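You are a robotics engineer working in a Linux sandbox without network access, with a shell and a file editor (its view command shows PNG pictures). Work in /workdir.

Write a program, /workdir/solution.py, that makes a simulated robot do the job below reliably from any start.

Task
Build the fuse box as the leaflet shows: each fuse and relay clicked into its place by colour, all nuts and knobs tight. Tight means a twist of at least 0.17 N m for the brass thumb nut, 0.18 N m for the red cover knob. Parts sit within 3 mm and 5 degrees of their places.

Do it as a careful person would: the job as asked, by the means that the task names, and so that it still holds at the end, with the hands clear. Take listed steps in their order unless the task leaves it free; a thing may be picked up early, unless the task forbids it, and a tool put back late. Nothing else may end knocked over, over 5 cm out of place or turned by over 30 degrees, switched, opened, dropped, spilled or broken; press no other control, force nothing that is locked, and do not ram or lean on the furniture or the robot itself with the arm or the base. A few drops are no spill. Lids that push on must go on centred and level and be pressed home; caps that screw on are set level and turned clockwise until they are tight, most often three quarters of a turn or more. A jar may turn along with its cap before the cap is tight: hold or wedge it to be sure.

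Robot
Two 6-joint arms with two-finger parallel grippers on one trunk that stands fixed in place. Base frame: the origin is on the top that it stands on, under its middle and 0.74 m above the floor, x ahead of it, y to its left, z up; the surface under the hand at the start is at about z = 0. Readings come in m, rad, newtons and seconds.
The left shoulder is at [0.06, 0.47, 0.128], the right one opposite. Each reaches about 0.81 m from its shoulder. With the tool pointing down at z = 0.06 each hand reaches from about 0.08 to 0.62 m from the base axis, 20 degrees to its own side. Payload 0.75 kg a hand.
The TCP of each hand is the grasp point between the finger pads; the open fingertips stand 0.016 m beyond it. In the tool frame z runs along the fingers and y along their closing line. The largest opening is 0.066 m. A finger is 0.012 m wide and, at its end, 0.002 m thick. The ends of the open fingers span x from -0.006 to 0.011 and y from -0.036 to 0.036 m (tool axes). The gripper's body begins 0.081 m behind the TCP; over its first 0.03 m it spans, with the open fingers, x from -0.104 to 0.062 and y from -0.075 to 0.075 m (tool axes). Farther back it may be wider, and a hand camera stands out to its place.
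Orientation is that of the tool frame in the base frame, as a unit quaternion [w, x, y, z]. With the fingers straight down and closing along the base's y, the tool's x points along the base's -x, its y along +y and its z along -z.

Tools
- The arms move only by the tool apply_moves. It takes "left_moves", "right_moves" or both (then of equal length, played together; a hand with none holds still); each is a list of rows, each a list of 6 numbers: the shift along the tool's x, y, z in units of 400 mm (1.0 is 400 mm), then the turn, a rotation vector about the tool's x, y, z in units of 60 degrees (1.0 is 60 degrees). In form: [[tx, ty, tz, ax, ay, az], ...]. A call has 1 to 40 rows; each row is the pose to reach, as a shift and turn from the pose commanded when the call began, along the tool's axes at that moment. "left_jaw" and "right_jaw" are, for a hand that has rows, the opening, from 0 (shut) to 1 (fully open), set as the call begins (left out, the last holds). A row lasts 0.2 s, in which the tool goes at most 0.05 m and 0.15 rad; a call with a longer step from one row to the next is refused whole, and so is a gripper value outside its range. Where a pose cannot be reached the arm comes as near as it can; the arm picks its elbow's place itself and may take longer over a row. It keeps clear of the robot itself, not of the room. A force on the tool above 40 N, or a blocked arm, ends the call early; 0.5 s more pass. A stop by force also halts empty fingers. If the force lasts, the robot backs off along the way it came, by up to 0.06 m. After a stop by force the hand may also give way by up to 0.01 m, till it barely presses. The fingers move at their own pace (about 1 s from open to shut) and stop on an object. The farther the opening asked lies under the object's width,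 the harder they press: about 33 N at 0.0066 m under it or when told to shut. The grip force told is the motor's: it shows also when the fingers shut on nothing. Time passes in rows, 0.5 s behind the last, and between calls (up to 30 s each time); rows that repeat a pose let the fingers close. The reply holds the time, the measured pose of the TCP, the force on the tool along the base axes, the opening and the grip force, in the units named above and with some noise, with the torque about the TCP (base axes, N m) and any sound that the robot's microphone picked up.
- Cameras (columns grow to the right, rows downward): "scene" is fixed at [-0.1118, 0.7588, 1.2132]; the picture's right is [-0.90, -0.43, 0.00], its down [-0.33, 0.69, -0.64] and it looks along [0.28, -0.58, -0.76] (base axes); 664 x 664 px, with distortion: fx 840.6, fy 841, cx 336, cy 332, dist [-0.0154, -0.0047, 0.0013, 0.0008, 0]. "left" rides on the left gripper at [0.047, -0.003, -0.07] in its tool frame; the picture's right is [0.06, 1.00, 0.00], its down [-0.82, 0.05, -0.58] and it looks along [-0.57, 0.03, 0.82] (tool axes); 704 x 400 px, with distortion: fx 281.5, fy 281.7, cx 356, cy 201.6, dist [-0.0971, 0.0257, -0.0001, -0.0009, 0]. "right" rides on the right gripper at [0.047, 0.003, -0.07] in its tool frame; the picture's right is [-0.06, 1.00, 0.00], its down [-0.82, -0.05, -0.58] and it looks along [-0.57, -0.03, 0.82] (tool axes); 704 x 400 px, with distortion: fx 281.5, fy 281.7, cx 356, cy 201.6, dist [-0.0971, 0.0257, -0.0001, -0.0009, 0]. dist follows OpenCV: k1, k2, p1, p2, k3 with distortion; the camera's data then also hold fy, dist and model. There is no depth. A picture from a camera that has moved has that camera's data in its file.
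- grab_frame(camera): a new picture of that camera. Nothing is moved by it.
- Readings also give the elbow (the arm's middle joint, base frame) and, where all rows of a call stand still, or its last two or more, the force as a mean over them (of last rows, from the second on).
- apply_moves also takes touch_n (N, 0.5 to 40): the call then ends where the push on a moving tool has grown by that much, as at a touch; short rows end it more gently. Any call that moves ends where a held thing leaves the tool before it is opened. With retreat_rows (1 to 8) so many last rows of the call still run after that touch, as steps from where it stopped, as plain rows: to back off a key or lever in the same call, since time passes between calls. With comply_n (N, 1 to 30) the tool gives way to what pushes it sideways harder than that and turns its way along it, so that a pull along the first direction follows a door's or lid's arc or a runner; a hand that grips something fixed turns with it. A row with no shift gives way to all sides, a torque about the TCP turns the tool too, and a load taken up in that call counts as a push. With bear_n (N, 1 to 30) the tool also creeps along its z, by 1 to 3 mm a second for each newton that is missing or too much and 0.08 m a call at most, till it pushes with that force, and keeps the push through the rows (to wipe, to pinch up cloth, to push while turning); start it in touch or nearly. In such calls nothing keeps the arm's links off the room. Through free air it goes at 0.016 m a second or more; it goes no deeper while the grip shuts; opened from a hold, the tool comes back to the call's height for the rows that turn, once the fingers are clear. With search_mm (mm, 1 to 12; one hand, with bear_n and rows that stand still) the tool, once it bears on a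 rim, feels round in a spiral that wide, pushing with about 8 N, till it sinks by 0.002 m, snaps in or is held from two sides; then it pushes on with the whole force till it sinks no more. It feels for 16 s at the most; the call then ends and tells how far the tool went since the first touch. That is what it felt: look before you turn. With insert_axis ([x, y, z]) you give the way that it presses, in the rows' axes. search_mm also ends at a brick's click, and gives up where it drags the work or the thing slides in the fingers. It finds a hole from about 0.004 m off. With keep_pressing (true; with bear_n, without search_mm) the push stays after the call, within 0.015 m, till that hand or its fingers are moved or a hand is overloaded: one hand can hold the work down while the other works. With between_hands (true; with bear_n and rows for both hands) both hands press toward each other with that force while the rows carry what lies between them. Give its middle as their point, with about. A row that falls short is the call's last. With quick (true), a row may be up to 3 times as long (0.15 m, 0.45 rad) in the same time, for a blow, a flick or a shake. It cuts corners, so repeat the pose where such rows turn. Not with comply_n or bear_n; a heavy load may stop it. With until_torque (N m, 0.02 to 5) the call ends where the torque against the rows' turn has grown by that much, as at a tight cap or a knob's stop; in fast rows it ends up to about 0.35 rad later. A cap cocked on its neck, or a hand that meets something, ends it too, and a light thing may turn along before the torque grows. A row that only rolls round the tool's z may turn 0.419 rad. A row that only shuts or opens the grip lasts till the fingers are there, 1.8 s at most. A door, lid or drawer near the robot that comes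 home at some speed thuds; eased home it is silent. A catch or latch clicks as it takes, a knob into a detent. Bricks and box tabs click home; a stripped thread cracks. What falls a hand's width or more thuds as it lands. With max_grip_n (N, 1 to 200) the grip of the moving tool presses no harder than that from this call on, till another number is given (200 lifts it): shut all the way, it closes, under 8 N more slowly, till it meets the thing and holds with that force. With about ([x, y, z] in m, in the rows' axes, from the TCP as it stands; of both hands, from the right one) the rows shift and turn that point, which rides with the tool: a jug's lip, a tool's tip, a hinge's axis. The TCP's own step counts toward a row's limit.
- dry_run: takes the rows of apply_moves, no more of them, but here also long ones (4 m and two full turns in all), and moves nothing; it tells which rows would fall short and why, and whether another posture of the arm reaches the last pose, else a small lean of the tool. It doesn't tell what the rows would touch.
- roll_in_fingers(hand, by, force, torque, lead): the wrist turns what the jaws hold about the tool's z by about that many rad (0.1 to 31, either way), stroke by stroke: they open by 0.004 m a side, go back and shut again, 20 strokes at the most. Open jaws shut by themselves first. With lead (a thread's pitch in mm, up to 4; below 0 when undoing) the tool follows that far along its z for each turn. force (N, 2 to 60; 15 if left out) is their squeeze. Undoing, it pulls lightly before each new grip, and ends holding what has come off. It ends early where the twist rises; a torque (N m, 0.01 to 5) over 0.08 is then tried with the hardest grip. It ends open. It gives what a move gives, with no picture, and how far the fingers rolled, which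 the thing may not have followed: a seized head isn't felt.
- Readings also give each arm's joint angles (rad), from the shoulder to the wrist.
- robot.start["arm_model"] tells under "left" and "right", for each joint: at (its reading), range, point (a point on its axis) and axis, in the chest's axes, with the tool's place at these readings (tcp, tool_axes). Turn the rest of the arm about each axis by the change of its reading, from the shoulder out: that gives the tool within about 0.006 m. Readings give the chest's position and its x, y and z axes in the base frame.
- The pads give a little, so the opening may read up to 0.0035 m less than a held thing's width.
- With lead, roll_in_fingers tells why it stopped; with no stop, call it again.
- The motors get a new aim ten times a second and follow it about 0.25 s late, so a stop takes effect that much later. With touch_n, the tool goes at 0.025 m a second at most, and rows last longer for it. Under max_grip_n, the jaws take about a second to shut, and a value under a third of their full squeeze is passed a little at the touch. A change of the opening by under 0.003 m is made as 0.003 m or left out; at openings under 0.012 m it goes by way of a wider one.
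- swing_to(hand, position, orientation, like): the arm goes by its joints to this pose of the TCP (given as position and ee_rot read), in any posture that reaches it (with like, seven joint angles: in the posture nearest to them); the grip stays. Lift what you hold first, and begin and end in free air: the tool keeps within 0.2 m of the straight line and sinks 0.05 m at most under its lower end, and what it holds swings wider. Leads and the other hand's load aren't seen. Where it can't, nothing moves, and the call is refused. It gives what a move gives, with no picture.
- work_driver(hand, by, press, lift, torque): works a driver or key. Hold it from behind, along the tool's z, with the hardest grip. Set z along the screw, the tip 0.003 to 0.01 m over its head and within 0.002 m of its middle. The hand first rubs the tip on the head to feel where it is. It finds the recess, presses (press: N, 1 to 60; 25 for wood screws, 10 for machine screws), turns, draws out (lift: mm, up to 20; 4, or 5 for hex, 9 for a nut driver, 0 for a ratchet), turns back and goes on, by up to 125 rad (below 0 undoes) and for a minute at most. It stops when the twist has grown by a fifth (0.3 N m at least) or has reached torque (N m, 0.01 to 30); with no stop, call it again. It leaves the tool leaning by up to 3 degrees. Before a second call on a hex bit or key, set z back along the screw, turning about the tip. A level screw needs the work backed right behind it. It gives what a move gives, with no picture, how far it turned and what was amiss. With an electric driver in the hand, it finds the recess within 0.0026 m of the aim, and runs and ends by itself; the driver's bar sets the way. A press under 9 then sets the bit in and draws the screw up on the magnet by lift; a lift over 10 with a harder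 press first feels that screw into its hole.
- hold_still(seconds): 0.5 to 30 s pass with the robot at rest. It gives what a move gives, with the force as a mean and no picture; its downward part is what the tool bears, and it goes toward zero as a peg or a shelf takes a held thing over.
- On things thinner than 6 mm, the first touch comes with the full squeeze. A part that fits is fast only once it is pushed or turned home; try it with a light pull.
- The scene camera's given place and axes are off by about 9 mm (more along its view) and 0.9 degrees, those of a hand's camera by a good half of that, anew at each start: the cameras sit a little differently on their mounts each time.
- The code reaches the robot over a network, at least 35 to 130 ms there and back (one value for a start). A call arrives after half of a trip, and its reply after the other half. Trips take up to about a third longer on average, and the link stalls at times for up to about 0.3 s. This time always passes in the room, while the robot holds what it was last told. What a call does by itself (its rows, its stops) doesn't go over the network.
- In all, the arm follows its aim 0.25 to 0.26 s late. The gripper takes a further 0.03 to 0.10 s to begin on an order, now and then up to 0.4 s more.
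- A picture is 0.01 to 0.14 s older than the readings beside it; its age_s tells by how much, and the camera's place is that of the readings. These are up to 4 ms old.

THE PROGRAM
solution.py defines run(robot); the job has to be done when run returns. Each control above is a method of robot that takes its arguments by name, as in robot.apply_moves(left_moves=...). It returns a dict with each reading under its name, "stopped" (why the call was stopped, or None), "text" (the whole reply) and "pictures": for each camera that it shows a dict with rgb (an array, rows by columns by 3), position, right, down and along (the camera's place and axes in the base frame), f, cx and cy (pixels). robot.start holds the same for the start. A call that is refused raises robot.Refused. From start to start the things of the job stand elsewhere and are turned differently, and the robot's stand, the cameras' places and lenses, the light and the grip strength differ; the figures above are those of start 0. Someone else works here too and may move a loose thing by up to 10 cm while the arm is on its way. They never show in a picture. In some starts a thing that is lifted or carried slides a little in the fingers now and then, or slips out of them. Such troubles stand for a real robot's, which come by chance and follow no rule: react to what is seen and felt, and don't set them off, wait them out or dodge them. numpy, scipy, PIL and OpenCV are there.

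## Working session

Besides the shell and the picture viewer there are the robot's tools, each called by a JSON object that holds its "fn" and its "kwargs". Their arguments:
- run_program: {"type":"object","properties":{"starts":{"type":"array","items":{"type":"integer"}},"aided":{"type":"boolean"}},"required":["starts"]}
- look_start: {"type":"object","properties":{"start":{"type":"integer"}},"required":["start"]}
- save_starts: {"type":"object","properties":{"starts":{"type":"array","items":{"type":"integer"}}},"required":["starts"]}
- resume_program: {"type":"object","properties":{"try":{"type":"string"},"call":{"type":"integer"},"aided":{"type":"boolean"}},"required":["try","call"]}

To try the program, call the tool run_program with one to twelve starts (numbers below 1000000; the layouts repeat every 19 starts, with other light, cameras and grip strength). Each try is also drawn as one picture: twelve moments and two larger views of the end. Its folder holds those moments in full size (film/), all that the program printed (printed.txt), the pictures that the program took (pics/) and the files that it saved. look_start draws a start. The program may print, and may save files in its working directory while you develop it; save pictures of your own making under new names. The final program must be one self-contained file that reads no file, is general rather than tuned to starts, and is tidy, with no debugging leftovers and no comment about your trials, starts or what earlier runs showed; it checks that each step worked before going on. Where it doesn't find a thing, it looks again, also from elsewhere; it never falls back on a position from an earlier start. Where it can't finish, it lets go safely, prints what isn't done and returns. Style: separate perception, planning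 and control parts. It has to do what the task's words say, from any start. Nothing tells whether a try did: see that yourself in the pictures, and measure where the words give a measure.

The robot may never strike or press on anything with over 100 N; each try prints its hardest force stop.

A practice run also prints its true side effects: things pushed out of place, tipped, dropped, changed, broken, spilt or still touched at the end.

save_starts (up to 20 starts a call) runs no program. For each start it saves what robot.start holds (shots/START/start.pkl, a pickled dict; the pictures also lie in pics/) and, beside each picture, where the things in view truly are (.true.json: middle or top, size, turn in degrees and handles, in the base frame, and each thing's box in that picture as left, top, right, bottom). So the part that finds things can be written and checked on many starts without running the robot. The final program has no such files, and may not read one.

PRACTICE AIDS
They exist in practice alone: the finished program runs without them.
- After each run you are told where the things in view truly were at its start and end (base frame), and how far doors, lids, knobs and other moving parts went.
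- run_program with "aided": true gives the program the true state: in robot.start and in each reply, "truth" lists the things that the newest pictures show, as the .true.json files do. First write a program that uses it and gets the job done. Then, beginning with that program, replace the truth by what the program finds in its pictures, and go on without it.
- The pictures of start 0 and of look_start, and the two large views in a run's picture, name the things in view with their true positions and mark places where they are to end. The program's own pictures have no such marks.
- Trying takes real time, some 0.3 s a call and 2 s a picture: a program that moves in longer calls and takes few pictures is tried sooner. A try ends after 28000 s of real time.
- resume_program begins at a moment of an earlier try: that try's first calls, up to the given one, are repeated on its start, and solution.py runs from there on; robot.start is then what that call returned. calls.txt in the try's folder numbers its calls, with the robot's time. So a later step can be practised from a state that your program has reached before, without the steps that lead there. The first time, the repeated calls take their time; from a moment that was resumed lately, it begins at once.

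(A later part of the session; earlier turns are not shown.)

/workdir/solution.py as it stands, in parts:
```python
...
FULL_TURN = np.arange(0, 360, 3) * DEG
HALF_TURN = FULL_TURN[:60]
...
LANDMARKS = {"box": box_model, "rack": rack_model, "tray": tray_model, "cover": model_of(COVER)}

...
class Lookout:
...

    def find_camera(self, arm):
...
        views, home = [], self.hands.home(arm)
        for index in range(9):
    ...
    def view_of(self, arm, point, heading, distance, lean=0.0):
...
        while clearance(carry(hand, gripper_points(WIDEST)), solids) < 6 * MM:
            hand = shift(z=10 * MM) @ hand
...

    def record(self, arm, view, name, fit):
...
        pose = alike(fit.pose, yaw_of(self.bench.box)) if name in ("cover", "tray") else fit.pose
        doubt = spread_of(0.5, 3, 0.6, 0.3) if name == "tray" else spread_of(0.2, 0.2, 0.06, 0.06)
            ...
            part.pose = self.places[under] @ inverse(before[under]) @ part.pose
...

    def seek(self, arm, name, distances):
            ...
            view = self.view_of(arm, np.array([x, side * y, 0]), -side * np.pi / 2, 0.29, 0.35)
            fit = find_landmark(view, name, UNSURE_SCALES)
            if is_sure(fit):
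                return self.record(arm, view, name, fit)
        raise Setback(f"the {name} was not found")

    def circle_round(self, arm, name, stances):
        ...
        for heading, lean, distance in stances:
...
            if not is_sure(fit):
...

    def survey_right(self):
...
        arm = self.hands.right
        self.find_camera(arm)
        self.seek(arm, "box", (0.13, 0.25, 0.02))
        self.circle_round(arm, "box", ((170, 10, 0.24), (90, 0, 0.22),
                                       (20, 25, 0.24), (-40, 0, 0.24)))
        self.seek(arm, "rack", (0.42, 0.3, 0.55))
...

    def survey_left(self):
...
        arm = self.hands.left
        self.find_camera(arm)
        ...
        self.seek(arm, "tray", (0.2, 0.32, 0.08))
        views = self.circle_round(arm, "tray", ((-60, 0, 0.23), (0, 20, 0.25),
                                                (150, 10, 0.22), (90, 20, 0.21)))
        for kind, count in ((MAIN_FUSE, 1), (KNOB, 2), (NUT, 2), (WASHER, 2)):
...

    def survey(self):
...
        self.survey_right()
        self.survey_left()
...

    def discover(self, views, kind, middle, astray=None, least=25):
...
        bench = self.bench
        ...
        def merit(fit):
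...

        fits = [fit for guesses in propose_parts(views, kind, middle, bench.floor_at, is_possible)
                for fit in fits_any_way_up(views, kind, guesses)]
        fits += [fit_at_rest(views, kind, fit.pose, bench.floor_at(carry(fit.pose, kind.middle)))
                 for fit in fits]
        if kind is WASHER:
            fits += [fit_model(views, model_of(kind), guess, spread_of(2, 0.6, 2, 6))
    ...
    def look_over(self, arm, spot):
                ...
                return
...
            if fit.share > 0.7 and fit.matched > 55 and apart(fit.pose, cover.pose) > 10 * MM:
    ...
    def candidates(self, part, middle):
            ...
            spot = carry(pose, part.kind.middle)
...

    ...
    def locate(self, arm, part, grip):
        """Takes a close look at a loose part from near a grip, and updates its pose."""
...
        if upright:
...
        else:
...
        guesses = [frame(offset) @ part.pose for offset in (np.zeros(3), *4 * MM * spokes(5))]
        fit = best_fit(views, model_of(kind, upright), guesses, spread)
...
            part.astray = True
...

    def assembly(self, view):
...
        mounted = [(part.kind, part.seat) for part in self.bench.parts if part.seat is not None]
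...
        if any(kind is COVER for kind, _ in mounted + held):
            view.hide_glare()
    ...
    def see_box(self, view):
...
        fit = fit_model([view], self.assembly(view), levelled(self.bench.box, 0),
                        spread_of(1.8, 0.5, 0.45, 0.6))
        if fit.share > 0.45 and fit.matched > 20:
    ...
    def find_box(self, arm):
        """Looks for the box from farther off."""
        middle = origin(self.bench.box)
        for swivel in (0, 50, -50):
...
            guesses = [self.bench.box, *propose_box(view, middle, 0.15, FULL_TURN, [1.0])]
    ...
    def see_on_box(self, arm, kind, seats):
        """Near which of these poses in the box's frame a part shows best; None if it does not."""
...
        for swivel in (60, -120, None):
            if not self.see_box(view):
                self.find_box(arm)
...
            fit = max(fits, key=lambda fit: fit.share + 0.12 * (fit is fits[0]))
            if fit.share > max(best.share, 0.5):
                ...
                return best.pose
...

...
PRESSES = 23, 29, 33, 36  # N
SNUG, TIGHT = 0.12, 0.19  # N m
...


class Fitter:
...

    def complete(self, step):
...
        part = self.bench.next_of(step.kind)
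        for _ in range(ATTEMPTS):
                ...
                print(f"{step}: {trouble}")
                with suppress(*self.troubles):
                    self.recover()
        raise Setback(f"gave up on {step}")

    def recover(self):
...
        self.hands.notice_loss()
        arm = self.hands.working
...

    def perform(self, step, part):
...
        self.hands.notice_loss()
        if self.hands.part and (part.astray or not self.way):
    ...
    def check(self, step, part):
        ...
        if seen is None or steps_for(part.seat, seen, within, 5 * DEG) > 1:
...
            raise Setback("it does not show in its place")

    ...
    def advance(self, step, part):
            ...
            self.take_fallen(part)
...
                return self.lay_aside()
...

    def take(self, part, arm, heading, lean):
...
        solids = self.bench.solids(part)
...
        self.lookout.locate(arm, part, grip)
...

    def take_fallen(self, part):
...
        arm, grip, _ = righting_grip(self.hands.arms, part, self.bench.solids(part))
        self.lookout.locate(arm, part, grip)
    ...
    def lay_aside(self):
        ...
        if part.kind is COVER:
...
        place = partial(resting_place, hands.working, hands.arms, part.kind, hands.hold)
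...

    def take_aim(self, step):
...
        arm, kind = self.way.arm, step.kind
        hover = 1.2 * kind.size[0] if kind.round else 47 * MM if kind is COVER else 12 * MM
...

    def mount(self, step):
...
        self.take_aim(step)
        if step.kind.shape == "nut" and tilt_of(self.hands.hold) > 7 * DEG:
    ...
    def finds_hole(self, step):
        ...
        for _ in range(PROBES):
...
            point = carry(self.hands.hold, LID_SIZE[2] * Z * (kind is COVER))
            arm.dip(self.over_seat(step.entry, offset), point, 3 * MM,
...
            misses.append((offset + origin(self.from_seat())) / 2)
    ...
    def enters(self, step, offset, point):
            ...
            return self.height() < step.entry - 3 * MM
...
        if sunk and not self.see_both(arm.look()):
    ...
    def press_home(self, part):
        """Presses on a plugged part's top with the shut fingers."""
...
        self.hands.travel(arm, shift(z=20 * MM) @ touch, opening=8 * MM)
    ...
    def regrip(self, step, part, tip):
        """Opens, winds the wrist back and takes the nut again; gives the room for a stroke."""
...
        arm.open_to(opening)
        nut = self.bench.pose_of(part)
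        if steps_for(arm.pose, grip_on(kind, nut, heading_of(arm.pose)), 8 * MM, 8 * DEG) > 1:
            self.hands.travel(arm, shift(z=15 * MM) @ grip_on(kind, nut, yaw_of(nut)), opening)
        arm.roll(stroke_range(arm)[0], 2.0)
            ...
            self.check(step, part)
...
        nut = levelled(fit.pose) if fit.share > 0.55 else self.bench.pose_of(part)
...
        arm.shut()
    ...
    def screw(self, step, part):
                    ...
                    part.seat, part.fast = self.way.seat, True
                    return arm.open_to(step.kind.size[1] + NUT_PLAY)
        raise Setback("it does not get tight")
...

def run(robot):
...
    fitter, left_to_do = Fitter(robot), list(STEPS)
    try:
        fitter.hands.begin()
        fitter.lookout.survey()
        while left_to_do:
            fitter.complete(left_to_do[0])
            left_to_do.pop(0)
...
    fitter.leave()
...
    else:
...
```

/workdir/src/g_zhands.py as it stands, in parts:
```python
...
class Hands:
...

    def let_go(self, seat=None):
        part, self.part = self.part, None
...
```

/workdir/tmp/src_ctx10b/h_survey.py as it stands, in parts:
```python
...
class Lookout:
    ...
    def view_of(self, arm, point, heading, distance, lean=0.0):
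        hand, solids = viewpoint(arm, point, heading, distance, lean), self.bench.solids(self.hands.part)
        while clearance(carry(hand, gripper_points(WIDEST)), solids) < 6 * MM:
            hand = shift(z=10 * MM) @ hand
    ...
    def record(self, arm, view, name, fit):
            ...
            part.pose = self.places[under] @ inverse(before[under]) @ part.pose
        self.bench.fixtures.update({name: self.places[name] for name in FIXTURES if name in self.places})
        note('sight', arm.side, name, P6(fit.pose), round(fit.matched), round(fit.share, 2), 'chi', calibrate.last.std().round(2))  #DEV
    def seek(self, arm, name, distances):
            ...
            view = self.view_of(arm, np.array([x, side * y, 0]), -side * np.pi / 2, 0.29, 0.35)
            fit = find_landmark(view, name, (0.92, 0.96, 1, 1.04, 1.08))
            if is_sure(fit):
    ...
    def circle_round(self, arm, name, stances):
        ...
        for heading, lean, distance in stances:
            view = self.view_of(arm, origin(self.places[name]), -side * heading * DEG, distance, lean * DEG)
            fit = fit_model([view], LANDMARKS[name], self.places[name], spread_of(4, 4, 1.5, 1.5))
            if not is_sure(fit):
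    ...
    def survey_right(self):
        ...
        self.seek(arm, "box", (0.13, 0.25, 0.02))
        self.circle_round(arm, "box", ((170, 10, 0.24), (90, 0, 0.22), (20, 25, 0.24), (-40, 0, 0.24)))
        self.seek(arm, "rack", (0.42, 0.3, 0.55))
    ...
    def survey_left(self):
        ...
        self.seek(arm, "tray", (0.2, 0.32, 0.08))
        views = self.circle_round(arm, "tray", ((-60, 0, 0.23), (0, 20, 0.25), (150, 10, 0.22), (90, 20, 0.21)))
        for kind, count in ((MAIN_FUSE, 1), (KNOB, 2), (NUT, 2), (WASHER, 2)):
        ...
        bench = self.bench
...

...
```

```bash
cd /workdir; cat > dev/p21.py <<'EOF'
from ed import *
sub('h_', '''HALF_TURN = FULL_TURN[:60]
''', '''HALF_TURN = FULL_TURN[:60]
UNSURE_SCALES = 0.92, 0.96, 1, 1.04, 1.08  # while the camera's height is not yet known well
''')
sub('h_', "(0.92, 0.96, 1, 1.04, 1.08))", "UNSURE_SCALES)", 9)
sub('h_', '''    def find_camera(self, arm):
''', '''    def find_camera(self, arm):
        """Finds how a camera truly sits on its hand, from its fingers against several grounds."""
''')
sub('h_', '''        hand, solids = viewpoint(arm, point, heading, distance, lean), self.bench.solids(self.hands.part)
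''', '''        """Goes to where the camera sees a point, and takes a picture."""
        hand = viewpoint(arm, point, heading, distance, lean)
        solids = self.bench.solids(self.hands.part)
''')
sub('h_', '''    def record(self, arm, view, name, fit):
''', '''    def record(self, arm, view, name, fit):
        """Adds a sighting of a large thing, calibrates the arms anew and updates all places."""
''')
sub('h_', '''        self.bench.fixtures.update({name: self.places[name] for name in FIXTURES if name in self.places})''',
'''        self.bench.fixtures = {key: self.places[key] for key in FIXTURES if key in self.places}''')
sub('h_', '''            view = self.view_of(arm, origin(self.places[name]), -side * heading * DEG, distance, lean * DEG)
            fit = fit_model([view], LANDMARKS[name], self.places[name], spread_of(4, 4, 1.5, 1.5))''',
'''            place = self.places[name]
            view = self.view_of(arm, origin(place), -side * heading * DEG, distance, lean * DEG)
            fit = fit_model([view], LANDMARKS[name], place, spread_of(4, 4, 1.5, 1.5))''')
sub('h_', '''    def survey_right(self):
''', '''    def survey_right(self):
        """Finds the box and the rack, and which colour stands in each slot."""
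''')
sub('h_', '''        self.circle_round(arm, "box", ((170, 10, 0.24), (90, 0, 0.22), (20, 25, 0.24), (-40, 0, 0.24)))''',
'''        self.circle_round(arm, "box", ((170, 10, 0.24), (90, 0, 0.22),
                                       (20, 25, 0.24), (-40, 0, 0.24)))''')
sub('h_', '''    def survey_left(self):
''', '''    def survey_left(self):
        """Finds the cover, the tray and the parts on it."""
''')
sub('h_', '''((-60, 0, 0.23), (0, 20, 0.25), (150, 10, 0.22), (90, 20, 0.21)))''', '''((-60, 0, 0.23), (0, 20, 0.25),
                                                (150, 10, 0.22), (90, 20, 0.21)))''')
swap('h_', '    def survey(self):', '    def discover', '''    def survey(self):
        """Finds all things of the job, and the leaflet that stands behind them."""
        self.survey_right()
        self.survey_left()
        stand, self.overviews = find_leaflet(self.overviews), []
        if stand is not None:
            note('leaflet', P6(stand))  #DEV
            self.hands.left.shunned = self.hands.right.shunned = TRUNK + [LEAFLET.moved(stand)]

''')
sub('h_', '''"""Poses of the parts of a kind near a point, other than those that are known; best first."""''',
'''"""Poses of the parts of a kind near a point, other than the known ones; best first."""''')
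sub('h_', '''            is_racked = any(steps_for(alike(slot, yaw_of(fit.pose)), fit.pose, 2.5 * MM, 4 * DEG) < 1
                            for slot in slots_for(kind, bench.rack))
            return fit.score * fit.share * (1.3 if is_racked else plausibility(kind, fit.pose, solids))
''', '''            slots = (alike(slot, yaw_of(fit.pose)) for slot in slots_for(kind, bench.rack))
            is_racked = any(steps_for(slot, fit.pose, 2.5 * MM, 4 * DEG) < 1 for slot in slots)
            odds = 1.3 if is_racked else plausibility(kind, fit.pose, solids)
            return fit.score * fit.share * odds
''')
sub('h_', '''kind.middle))) for fit in fits]
''', '''kind.middle)))
                 for fit in fits]
''')
sub('h_', '''            view = self.view_of(arm, carry(level(*spot[:2], 0, heading), 0.04 * X), heading, 0.25, 10 * DEG)
            fit = find_landmark(view, "cover")''', '''            beyond = carry(level(*spot[:2], 0, heading), 0.04 * X)
            fit = find_landmark(self.view_of(arm, beyond, heading, 0.25, 10 * DEG), "cover")''')
sub('h_', '''            yield from self.discover(self.views_round(spot, (110, 0, -110), 0.16, 0), part.kind, spot, part)''',
'''            closer = self.views_round(spot, (110, 0, -110), 0.16, 0)
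            yield from self.discover(closer, part.kind, spot, part)''')
sub('h_', '''            yield from [fit.pose] * is_sure(fit)
''', '''            if is_sure(fit):
                yield fit.pose
''')
swap('h_', '        kind, heading = part.kind, heading_of(grip)', '        guesses = [frame(offset)', '''        kind, heading, upright = part.kind, heading_of(grip), is_upright(part.pose, 6 * DEG)
        if upright:
            stances = [(heading, 0)]
            spread = spread_of(2, 0.4 if kind.shape in ("block", "washer") else 1.2, 0.3, 2)
        else:
            stances = [(heading + 60 * DEG, 0), (heading, 0.7 * lean_of(grip))]
            spread = spread_of(2, 2, 3, 3)
        top, distance = carry(part.pose, kind.height * Z), 0.19 if kind is COVER else 0.135
        views = [self.view_of(arm, top, way, distance, lean + 10 * DEG) for way, lean in stances]
''')
sub('h_', '''        if fit.share < (0.3 if kind.base or kind.shape == "block" and upright else 0.5) or fit.matched < 17:''',
'''        shows_faintly = kind.base or (kind.shape == "block" and upright)
        if fit.share < (0.3 if shows_faintly else 0.5) or fit.matched < 17:''')
swap('h_', '    def assembly(self, view):', '        if any(kind is COVER for kind, _ in mounted + held)', '''    def assembly(self, view):
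        """The model of the box as far as it is built, for one picture."""
        hands, to_box = self.hands, inverse(self.bench.box)
        mounted = [(part.kind, part.seat) for part in self.bench.parts if part.seat is not None]
        held = [(hands.part.kind, to_box @ view.hand @ hands.hold)] if hands.part else []
''')
sub('h_', '''        """Updates the box's pose from a close picture."""
        fit = fit_model([view], self.assembly(view), levelled(self.bench.box, 0), spread_of(1.8, 0.5, 0.45, 0.6))''',
'''        """Updates the box's pose from a close picture; tells whether it showed."""
        fit = fit_model([view], self.assembly(view), levelled(self.bench.box, 0),
                        spread_of(1.8, 0.5, 0.45, 0.6))''')
sub('h_', '''        for swivel in (0, 50, -50):
            middle = origin(self.bench.box)
            view = self.view_of(arm, middle, arm.chain.bearing(middle) + swivel * DEG, 0.29, 15 * DEG)''',
'''        middle = origin(self.bench.box)
        for swivel in (0, 50, -50):
            heading = arm.chain.bearing(middle) + swivel * DEG
            view = self.view_of(arm, middle, heading, 0.29, 15 * DEG)''')
sub('h_', '''        best, view = Fit(None), arm.look()
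''', '''        best, view, spread = Fit(None), arm.look(), spread_of(0.6, 1, 1, 1)
''')
sub('h_', '''            fits = [fit_model([view], model_of(kind), self.bench.box @ seat, spread_of(0.6, 1, 1, 1)) for seat in seats]
''', '''            poses = [self.bench.box @ seat for seat in seats]
            fits = [fit_model([view], model_of(kind), pose, spread) for pose in poses]
''')
sub('h_', '''            view = self.view_of(arm, origin(self.bench.box @ seats[0]), heading_of(arm.pose) + swivel * DEG,
                                0.16 + kind.span)''', '''            heading = heading_of(arm.pose) + swivel * DEG
            view = self.view_of(arm, origin(poses[0]), heading, 0.16 + kind.span)''')
# job
sub('i_', '''    def complete(self, step):
''', '''    def complete(self, step):
        """Does one step of the leaflet, trying again after each setback."""
''')
sub('i_', '''    def recover(self):
''', '''    def recover(self):
        """Gets the hand clear and finds the box again."""
''')
sub('i_', '''    def perform(self, step, part):
''', '''    def perform(self, step, part):
        """Carries a step on from wherever it stands."""
''')
sub('i_', '''            part.pose, part.astray = self.bench.box @ (part.seat if seen is None else seen), seen is None
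            part.seat = None
''', '''            part.pose = self.bench.box @ (part.seat if seen is None else seen)
            part.seat, part.astray = None, seen is None
''')
sub('i_', '''            arm = hands.working
            if arm is not hands.right or not turns_in_fingers(part.kind, slant_of(hands.hold), arm.opening):''',
'''            arm, slant = hands.working, slant_of(hands.hold)
            if arm is not hands.right or not turns_in_fingers(part.kind, slant, arm.opening):''')
swap('i_', '    def take(self, part', '        arm, grip, _ = righting_grip', '''    def take(self, part, arm, heading, lean):
        """Looks at an upright part and picks it up."""
        solids = self.bench.solids(part)
        grip, _ = roomiest_grip(arm, part, heading, lean, solids)
        self.lookout.locate(arm, part, grip)
        self.hands.grasp(arm, part, *roomiest_grip(arm, part, heading_of(grip), lean, solids))

    def take_fallen(self, part):
        """Looks at a fallen part and picks it up in a grip that lets it be righted."""
''')
sub('i_', '''            return hands.set_down(hands.hand_for(alike(self.lookout.places["cover"], yaw_of(hands.held_pose))))''',
'''            found = alike(self.lookout.places["cover"], yaw_of(hands.held_pose))
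            return hands.set_down(hands.hand_for(found))''')
sub('i_', '''    def take_aim(self, step):
''', '''    def take_aim(self, step):
        """Carries the held part over its place, till one picture shows the two in line."""
''')
sub('i_', '''    def mount(self, step):
''', '''    def mount(self, step):
        """Puts the held part into its place and lets it go."""
''')
sub('i_', '''            offset, point = next_probe(misses), carry(self.hands.hold, LID_SIZE[2] * Z * (kind is COVER))
            arm.dip(self.over_seat(step.entry, offset), point, 3 * MM, 0.4 * MM, above=3 * MM + 0.03 * kind.span)''',
'''            offset = next_probe(misses)
            point = carry(self.hands.hold, LID_SIZE[2] * Z * (kind is COVER))
            arm.dip(self.over_seat(step.entry, offset), point, 3 * MM,
                    within=0.4 * MM, above=3 * MM + 0.03 * kind.span)''')
sub('i_', '''        sunk = arm.sink(point, carry(arm.pose, point)[2] + step.entry - self.height() - 3.5 * MM - 0.02 * kind.span)''',
'''        rim = carry(arm.pose, point)[2] + step.entry - self.height()
        sunk = arm.sink(point, rim - 3.5 * MM - 0.02 * kind.span)''')
sub('i_', '''        arm = self.way.arm
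        seat = self.bench.pose_of(part)
        touch = shift(z=part.kind.grip_depth) @ grip_on(part.kind, seat, yaw_of(seat), self.way.lean)''',
'''        arm, kind, seat = self.way.arm, part.kind, self.bench.pose_of(part)
        touch = shift(z=kind.grip_depth) @ grip_on(kind, seat, yaw_of(seat), self.way.lean)''')
sub('i_', '''        arm, kind = self.way.arm, part.kind
        arm.open_to(kind.size[1] + 7 * MM)''', '''        arm, kind, opening = self.way.arm, part.kind, part.kind.size[1] + NUT_PLAY
        arm.open_to(opening)''')
sub('i_', "yaw_of(nut)), kind.size[1] + 7 * MM)", "yaw_of(nut)), opening)")
sub('i_', '''            self.hands.travel(arm, grip_on(kind, self.bench.pose_of(part), heading_of(view.hand)), kind.size[1] + 7 * MM)
''', '''            grip = grip_on(kind, self.bench.pose_of(part), heading_of(view.hand))
            self.hands.travel(arm, grip, opening)
''')
sub('i_', '''        arm.settle(grip_on(kind, nut, heading_of(arm.pose)) @ frame(ROLL_TIP - tip), tip, within=0.6 * MM)''',
'''        grip = grip_on(kind, nut, heading_of(arm.pose)) @ frame(ROLL_TIP - tip)
        arm.settle(grip, tip, within=0.6 * MM)''')
sub('i_', "arm.open_to(step.kind.size[1] + 7 * MM)", "arm.open_to(step.kind.size[1] + NUT_PLAY)")
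sub('i_', '''SNUG, TIGHT = 0.12, 0.19  # N m
''', '''SNUG, TIGHT = 0.12, 0.19  # N m
NUT_PLAY = 7 * MM  # by which the fingers open between strokes
''')
swap('i_', 'def run(robot):', None, '''def run(robot):
    """Builds the fuse box, or else stops safely and prints what is not done."""
    fitter, left_to_do = Fitter(robot), list(STEPS)
    try:
        fitter.hands.begin()
        fitter.lookout.survey()
        while left_to_do:
            fitter.complete(left_to_do[0])
            left_to_do.pop(0)
    except Exception as trouble:
        print(f"Stopped: {trouble!r}")
    fitter.leave()
    if left_to_do:
        print("Not done: " + ", ".join(map(str, left_to_do)))
    else:
        print("The fuse box is built.")
''')
sub('i_', '''        with suppress(*self.troubles):
            self.hands.notice_loss()
            if self.hands.part:
                self.lay_aside()
        with suppress(*self.troubles):
            self.hands.park()''', '''        with suppress(*self.troubles):
            self.hands.notice_loss()
            if self.hands.part:
                self.lay_aside()
        with suppress(*self.troubles):
            self.hands.park()''')
EOF
cd dev && python3 p21.py && cd .. && dev/build.sh && python3 dev/lint.py | grep -v "shadow.* \(side\|size\|index\|colour\|hue\|mark\)$"; awk 'length>100 {print FNR": "$0}' solution.py
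```

```text
unused globals ['run']
unused methods ['run']
unused attrs set()
unused local box_model {'eye'}
lines 2794 {100: 0, 105: 0, 110: 0, 115: 0, 120: 0}
no doc ['__init__', '__init__', 'model', '__init__', '__init__']
```

```bash
cd /workdir; cat > dev/p22.py <<'EOF'
from ed import *
sub('i_', '''        with suppress(*self.troubles):
            self.hands.notice_loss()
            if self.hands.part:
                self.lay_aside()
        with''', '''        for lay_down in (self.lay_aside, self.hands.put_back):
            with suppress(*self.troubles):
                self.hands.notice_loss()
                if self.hands.part:
                    lay_down()
        with''')
sub('g_z', '''    def let_go(self, seat=None):''', '''    def put_back(self):
        self.set_down(self.hand_for(self.part.pose))

    def let_go(self, seat=None):''')
EOF
cd dev; python3 p22.py; cat lib.py | head -20; (OMP_NUM_THREADS=1 timeout 500 python3 mock.py 1 15 > ../tmp/mock.txt 2>&1 &) ; OMP_NUM_THREADS=1 timeout 500 python3 mock2.py 2>&1 | tail -30; cat ../tmp/mock.txt
```

```text
import glob,pickle,json,sys,time
for _f in sorted(glob.glob('/workdir/src/*.py')): exec(compile(open(_f).read(),_f,'exec'))
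np.set_printoptions(precision=2,suppress=True,linewidth=170)
def qpose(l,h):
    q=l[h+'_ee_rot']; return frame(l[h+'_position'],Rotation.from_quat([q[1],q[2],q[3],q[0]]).as_matrix())
def start_of(s): return pickle.load(open(f'/workdir/shots/{s}/start.pkl','rb'))
def truth(s): return json.load(open(f'/workdir/shots/{s%19}/pics/000_scene.true.json'))['things']
def P6(p): return np.r_[origin(p)*1000,np.degrees(untwist(inverse(levelled(p))@p)[3:5]),np.degrees(yaw_of(p))]
def draw(view,items,scale=2,crop=None):
    im=(255*(view.rgb[:,:,::-1]/255)**0.7*(0.6+0.4*view.clear[...,None])).astype(np.uint8)
    im=cv2.resize(im,None,fx=scale,fy=scale,interpolation=cv2.INTER_CUBIC); allp=[]
    for k,(model,pose) in enumerate(items):
        for e in model(origin(inverse(pose)@view.pose)):
            for p in view.project(pose,e.points):
                p=(p+0.5)*scale-0.5; allp.append(p); cv2.circle(im,(int(p[0]*4),int(p[1]*4)),4,[(0,255,0),(255,0,255),(0,255,255)][k%3],-1,cv2.LINE_AA,2)
    if crop:
        c=np.mean(allp,0); im=cv2.getRectSubPix(im,crop,(float(np.clip(c[0],0,im.shape[1])),float(np.clip(c[1],0,im.shape[0]))))
    return im[::-1,::-1].copy()
def sheet(ims,cols,name='/workdir/tmp/a.png'):
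    ims=list(ims)
32 green fuse @16,-33 90 | r0 lay1@38,-62->90y | r40 lay-50@38,-61->90x | r20 piv@[ 31. -27.] [ 1.29 28.26] cpu13 
33 washer @27,-2 23 | r0(room-4) draw[61. 35.] | l0 lay-15@14,0->0z | r0 cpu17 ["hit right  ['do', 'draw_out', 'mv', 'move'] [248. 116.  30.] z10 -3", "hit right  ['do', 'draw_out', 'mv', 'move'] [46. 68. 34.] z10 -2"]
34 brass nut @24,3 0 | r0 cpu3 
35 red knob @25,-9 178 | r-30 lay48@38,-60->90x | r30 lay-35@38,-61->0z | r0 lay1@14,-0->0z | l0 cpu12 
36 washer @29,2 0 | r0 cpu2 ["hit right  ['advance', 'take', 'gr', 'grasp'] [248. 116.  30.] z10 -14", "hit right  ['gr', 'grasp', 'mv', 'move'] [248. 116.  30.] z10 -13"]
37 brass nut @48,21 179 | l-40 lay40@37,12->90x | l30 lay-35@11,12->0z | l0 lay1@14,0->0z | r0 cpu12 ["hit left  ['lay_aside', 'set_down', 'mv', 'move'] [260.  84.   6.] z2 -1"]
38 grey relay @21,-22 90 | r0 lay0@38,-60->90x | r40 lay-50@38,-61->0z | r0 cpu6 
39 blue relay @24,-14 90 | r0 lay-1@38,-60->90x | r40 lay-50@38,-61->0z | r0 cpu6 
40 white relay @31,-20 179 | r-20 lay45@37,-62->90x | r-40 lay50@38,-61->0z | r0 cpu6 
41 red fuse @26,-11 103 | r20 piv@[ 19. -26.] [ 1.94 31.13] cpu2 
42 orange fuse @24,-11 102 | r-10(room-1) XX there is no room to turn it upright cpu2 ["hit right  ['dip', 'settle', 'mv', 'move'] [248. 116.  30.] z10 -1", "hit right  ['dip', 'settle', 'mv', 'move'] [248. 116.  30.] z10 -2"]
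43 green fuse @26,-20 90 | r-40(room-9) draw[70.  0.] | r-30 piv@[ 34. -25.] [ 5.27 27.8 ] cpu6 
44 brass nut @16,10 180 | l30 lay-49@34,7->90x | l-30 lay35@33,7->0z | l0 lay0@12,-6->0z | r0 cpu11 
45 red knob @33,16 90 | l-20 lay45@10,24->0z | l0 cpu5 
46 brass nut @21,0 0 | r0 cpu2 
47 main fuse @36,8 90 | l-20 lay45@10,15->0z | l0 lay1@12,-6->0z | r0 cpu5 
48 grey relay @26,-11 89 | r-40(room-0) lay49@38,-61->0z | r0 cpu4 ["hit right  ['dip', 'settle', 'mv', 'move'] [ 8.  8. 55.] z10 -2", "hit right  ['grasp', 'dip', 'lower', 'nudge'] [ 8.  8. 55.] z2 -1"]
49 blue relay @25,-16 90 | r-40 lay50@38,-61->0z | r0 cpu4 
50 white relay @34,-27 111 | r-10 lay10@37,-61->90x | r40 lay-49@38,-61->0z | r0 cpu6 
51 red fuse @21,-11 89 | r10 lay10@39,-60->90y | r-40 lay50@38,-61->90x | r20 piv@[ 33. -25.] [ 1.29 28.26] cpu7 
52 orange fuse @28,-23 91 | r10(room-8) draw[61. 35.] | r20 piv@[ 19. -25.] [ 1.57 28.23] cpu5 
53 yellow fuse @11,-21 91 | r30 piv@[ 33. -25.] [ 1.2  27.64] cpu2 
54 green fuse @9,-32 90 draw[18. 68.] | r30 piv@[ 33. -25.] [ 0.94 27.81] cpu7 
55 brass nut @33,1 180 | r-30 lay50@39,-61->90x | r-30 lay35@38,-61->0z | r0 cpu11 ["hit right  ['grasp', 'dip', 'lower', 'nudge'] [248. 116.  30.] z10 -2"]
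56 red knob @32,22 180 | l-40 lay40@10,12->90x | l30 lay-35@11,12->0z | l0 cpu9 ["hit left  ['grasp', 'dip', 'lower', 'nudge'] [260.  84.   6.] z2 -2"]
57 main fuse @34,9 0 | l0(room-9) draw[-14.  14.] | l0(room-3) draw[-20.   0.] | l0(room-2) lay0@17,0->0z | r0 cpu11 ["hit left  ['advance', 'take', 'gr', 'grasp'] [248. 116.  30.] z-8 -3", "hit left  ['dip', 'settle', 'mv', 'move'] [ 6.  6. 79.] z-34 -1"]
58 grey relay @26,-19 91 | r30(room-4) draw[-39. -10.] | r0 lay0@37,-61->90x | r-40 lay49@38,-61->0z | r-4 cpu10 
59 blue relay @27,-27 90 | r-40(room-2) lay50@38,-61->0z | r0 cpu4 ["hit right  ['advance', 'take_fallen', 'gr', 'grasp'] [ 9. 29. 22.] z2 -2", "hit right  ['dip', 'settle', 'mv', 'move'] [ 9. 29. 22.] z2 -3"]
60 white relay @28,-19 70 | r30 lay-39@38,-61->0z | r0 cpu4 
61 orange fuse @11,-25 90 | r30 piv@[ 34. -25.] [ 0.94 27.79] cpu2 
1 r r r r r r r r r r r r r r r r r r28 l r t 112 [61 68 96 33 32 30 69 92] 1108 calls 523 pics 97 cpu 72 []
15 r r r r r r r r r r r r r r r r r l32 r r t 112 [62 70 96 33 32 35 96 97] 1142 calls 536 pics 98 cpu 69 ["hit right part 10 (red fuse) ['withdraw', 'mv', 'move'] [248. 116.  30.] z10 -3", "hit right part 11 (yellow fuse) ['withdraw', 'mv', 'move'] [248. 116.  30.] z10 -1", "hit right part 6 (grey relay) ['withdraw', 'mv', 'move'] [248. 116.  30.] z10 -1"]
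```

```bash
cd /workdir/dev; cat d4.py; cat d1.py; cat d5.py
```

```text
exec(open('/workdir/dev/d3.py').read())
def one(i):
    d,F,part,vs,tilt=case(i); t=time.time(); vs=vs[2:5]
    found=F.lookout.discover(vs,part.kind,d['spot'],part); fits=F.lookout.fits
    s=f"{i} {part.kind.name:12s} true {tilt:3d} n{len(found)} {time.time()-t:.0f}s"
    for m,f in fits[:1]+[x for x in fits if abs(x[1].pose[:3,2]-fits[0][1].pose[:3,2]).max()>.5 or not part.kind.round and abs(x[1].pose[:3,1]@fits[0][1].pose[:3,1])<.7][:1]: s+=f" | m{m:.0f} sh{f.share:.2f} tilt{np.degrees(np.arccos(f.pose[2,2])):.0f} d{np.linalg.norm(carry(f.pose,part.kind.middle)-d['spot'])*1000:.0f}"
    if found: pickle.dump(found[0],open(f'/workdir/tmp/pose_{i}.pkl','wb'))
    got=np.degrees(np.arccos(found[0][2,2])) if found else 999
    ok=abs(got-tilt)<15 or part.kind is WASHER and abs(180-got-tilt)<15
    return ('   ' if ok else 'XX ')+s,drawfit(vs[1],MODEL(part.kind),fits[0][1].pose,2,(180,180),str(i)) if fits else np.zeros((180,180,3),np.uint8)
MODEL=lambda k:model_of(k,False)
R=pmap(one,chosen(sys.argv[1:])); print('\n'.join(r[0] for r in R)); sheet([r[1] for r in R],8)
exec(open('/workdir/dev/lib.py').read())
import io,re,types,os
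note=lambda *a:None
KINDS={k.name:k for k in [*FUSES.values(), *RELAYS.values(), MAIN_FUSE, WASHER, NUT, KNOB, COVER]}
def cp(r,call):
    class U(pickle.Unpickler):
        def persistent_load(s,i): return KINDS.get(i)
        def find_class(s,m,n): return globals()[n] if m=='<run_path>' else super().find_class(m,n)
    return U(open(f'{rundir(r)}/cp_{call}.pkl','rb')).load()
def cps(r,name=''): return [(int(re.match(r'\[(\d+)\|p(\d+)',l).group(1)),int(re.match(r'\[(\d+)\|p(\d+)',l).group(2))) for l in open(rundir(r)+'/log.txt') if 'CHECKPOINT' in l and name in l]
Arm.shunned=TRUNK+[FAR_SIDE]
exec(open('/workdir/dev/d3.py').read())
def one(r):
    call,pic=cps(r)[0]; F=cp(r,call); vs=views_of(r,range(pic-3,pic+1)); B=F.bench; old=[p for p in B.parts if p.kind in(MAIN_FUSE,KNOB,NUT,WASHER)]
    for v in vs: F.hands.left.orient(v)
    B.parts=[p for p in B.parts if p not in old]; s=r
    for kind,count in ((MAIN_FUSE,1),(KNOB,2),(NUT,2),(WASHER,2)):
        found=F.lookout.discover(vs,kind,origin(B.fixtures['tray']))
        s+=f' | {kind.name[:4]} {len(found)}'+''.join(f' t{np.degrees(np.arccos(p[2,2])):.0f}z{p[2,3]*1000:.0f}'+('' if any(np.linalg.norm(origin(o.pose)-origin(p))<.002 for o in old) else '*') for p in found)
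        if len(found)<count or len(sys.argv)>1: s+=' !!'+str([(round(m),round(f.share,2),(origin(f.pose)*1000).round().tolist(),round(f.pose[2,2],2)) for m,f in F.lookout.fits[:2]])
        B.parts+=[Part(kind,p) for p in found[:count]]
    return s
rs=sys.argv[1:] or [g.split('/')[-1] for g in sorted(glob.glob('/workdir/runs/01[567]_start*'))]
print('\n'.join(pmap(one,rs)))
```

```bash
cd /workdir/dev; OMP_NUM_THREADS=1 timeout 280 python3 d5.py 023_start130 023_start131 023_start135 023_start138 2>&1 | cut -c1-900 | sed 's/!![^|]*//g'; OMP_NUM_THREADS=1 timeout 280 python3 d4.py 2>&1 | grep -c '^   '
```

```text
023_start130 | main 1 t0z6 | red  2 t0z6 t0z8 | bras 2 t0z7 t0z7 | wash 4 t0z7 t0z7 t38z10* t34z9* 
023_start131 | main 1 t0z6 | red  2 t0z6 t0z7 | bras 2 t0z6 t0z7 | wash 3 t0z7 t0z16 t47z8* 
023_start135 | main 1 t0z5 | red  2 t0z5 t0z5 | bras 2 t0z5 t0z5 | wash 2 t0z5 t39z10 
023_start138 | main 1 t0z5 | red  2 t0z6 t0z6 | bras 2 t0z6 t0z6 | wash 4 t0z6 t0z6 t30z9* t40z5* 
0
```

```bash
cd /workdir/dev; grep -n "def chosen" -A3 d3.py; time OMP_NUM_THREADS=1 timeout 500 python3 d4.py 32 35 37 38 40 41 45 47 2>&1 | cut -c1-200 | tail -12; cd ..; dev/build.sh; cp solution.py tmp/solution_v1.py; grep -c "note(\|DEV\|checkpoint" solution.py
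```

```text
22:def chosen(args):
23-    ids=[i for i in range(len(D)) if i not in BAD]
24-    return [i for i in ids if not args or any(a==str(i) or (not a.isdigit() and a in D[i]['kind']) for a in args)]
   32 green fuse   true  90 n1 5s | m121 sh0.84 tilt90 d10 | m56 sh0.66 tilt90 d10
   35 red knob     true 180 n1 9s | m181 sh0.86 tilt178 d2 | m14 sh0.46 tilt7 d3
   37 brass nut    true 180 n1 3s | m215 sh0.91 tilt179 d2 | m23 sh0.46 tilt90 d2
   38 grey relay   true  90 n1 27s | m112 sh0.73 tilt90 d6 | m55 sh0.60 tilt88 d6
   40 white relay  true 180 n1 24s | m140 sh0.74 tilt179 d4 | m47 sh0.71 tilt92 d97
   41 red fuse     true 104 n1 19s | m79 sh0.80 tilt103 d9 | m30 sh0.56 tilt78 d9
   45 red knob     true  90 n1 13s | m155 sh0.88 tilt90 d1 | m43 sh0.56 tilt90 d4
   47 main fuse    true  90 n1 18s | m156 sh0.83 tilt90 d3 | m65 sh0.63 tilt93 d3
0
real	1m7.250s
user	1m57.783s
sys	0m0.773s
```

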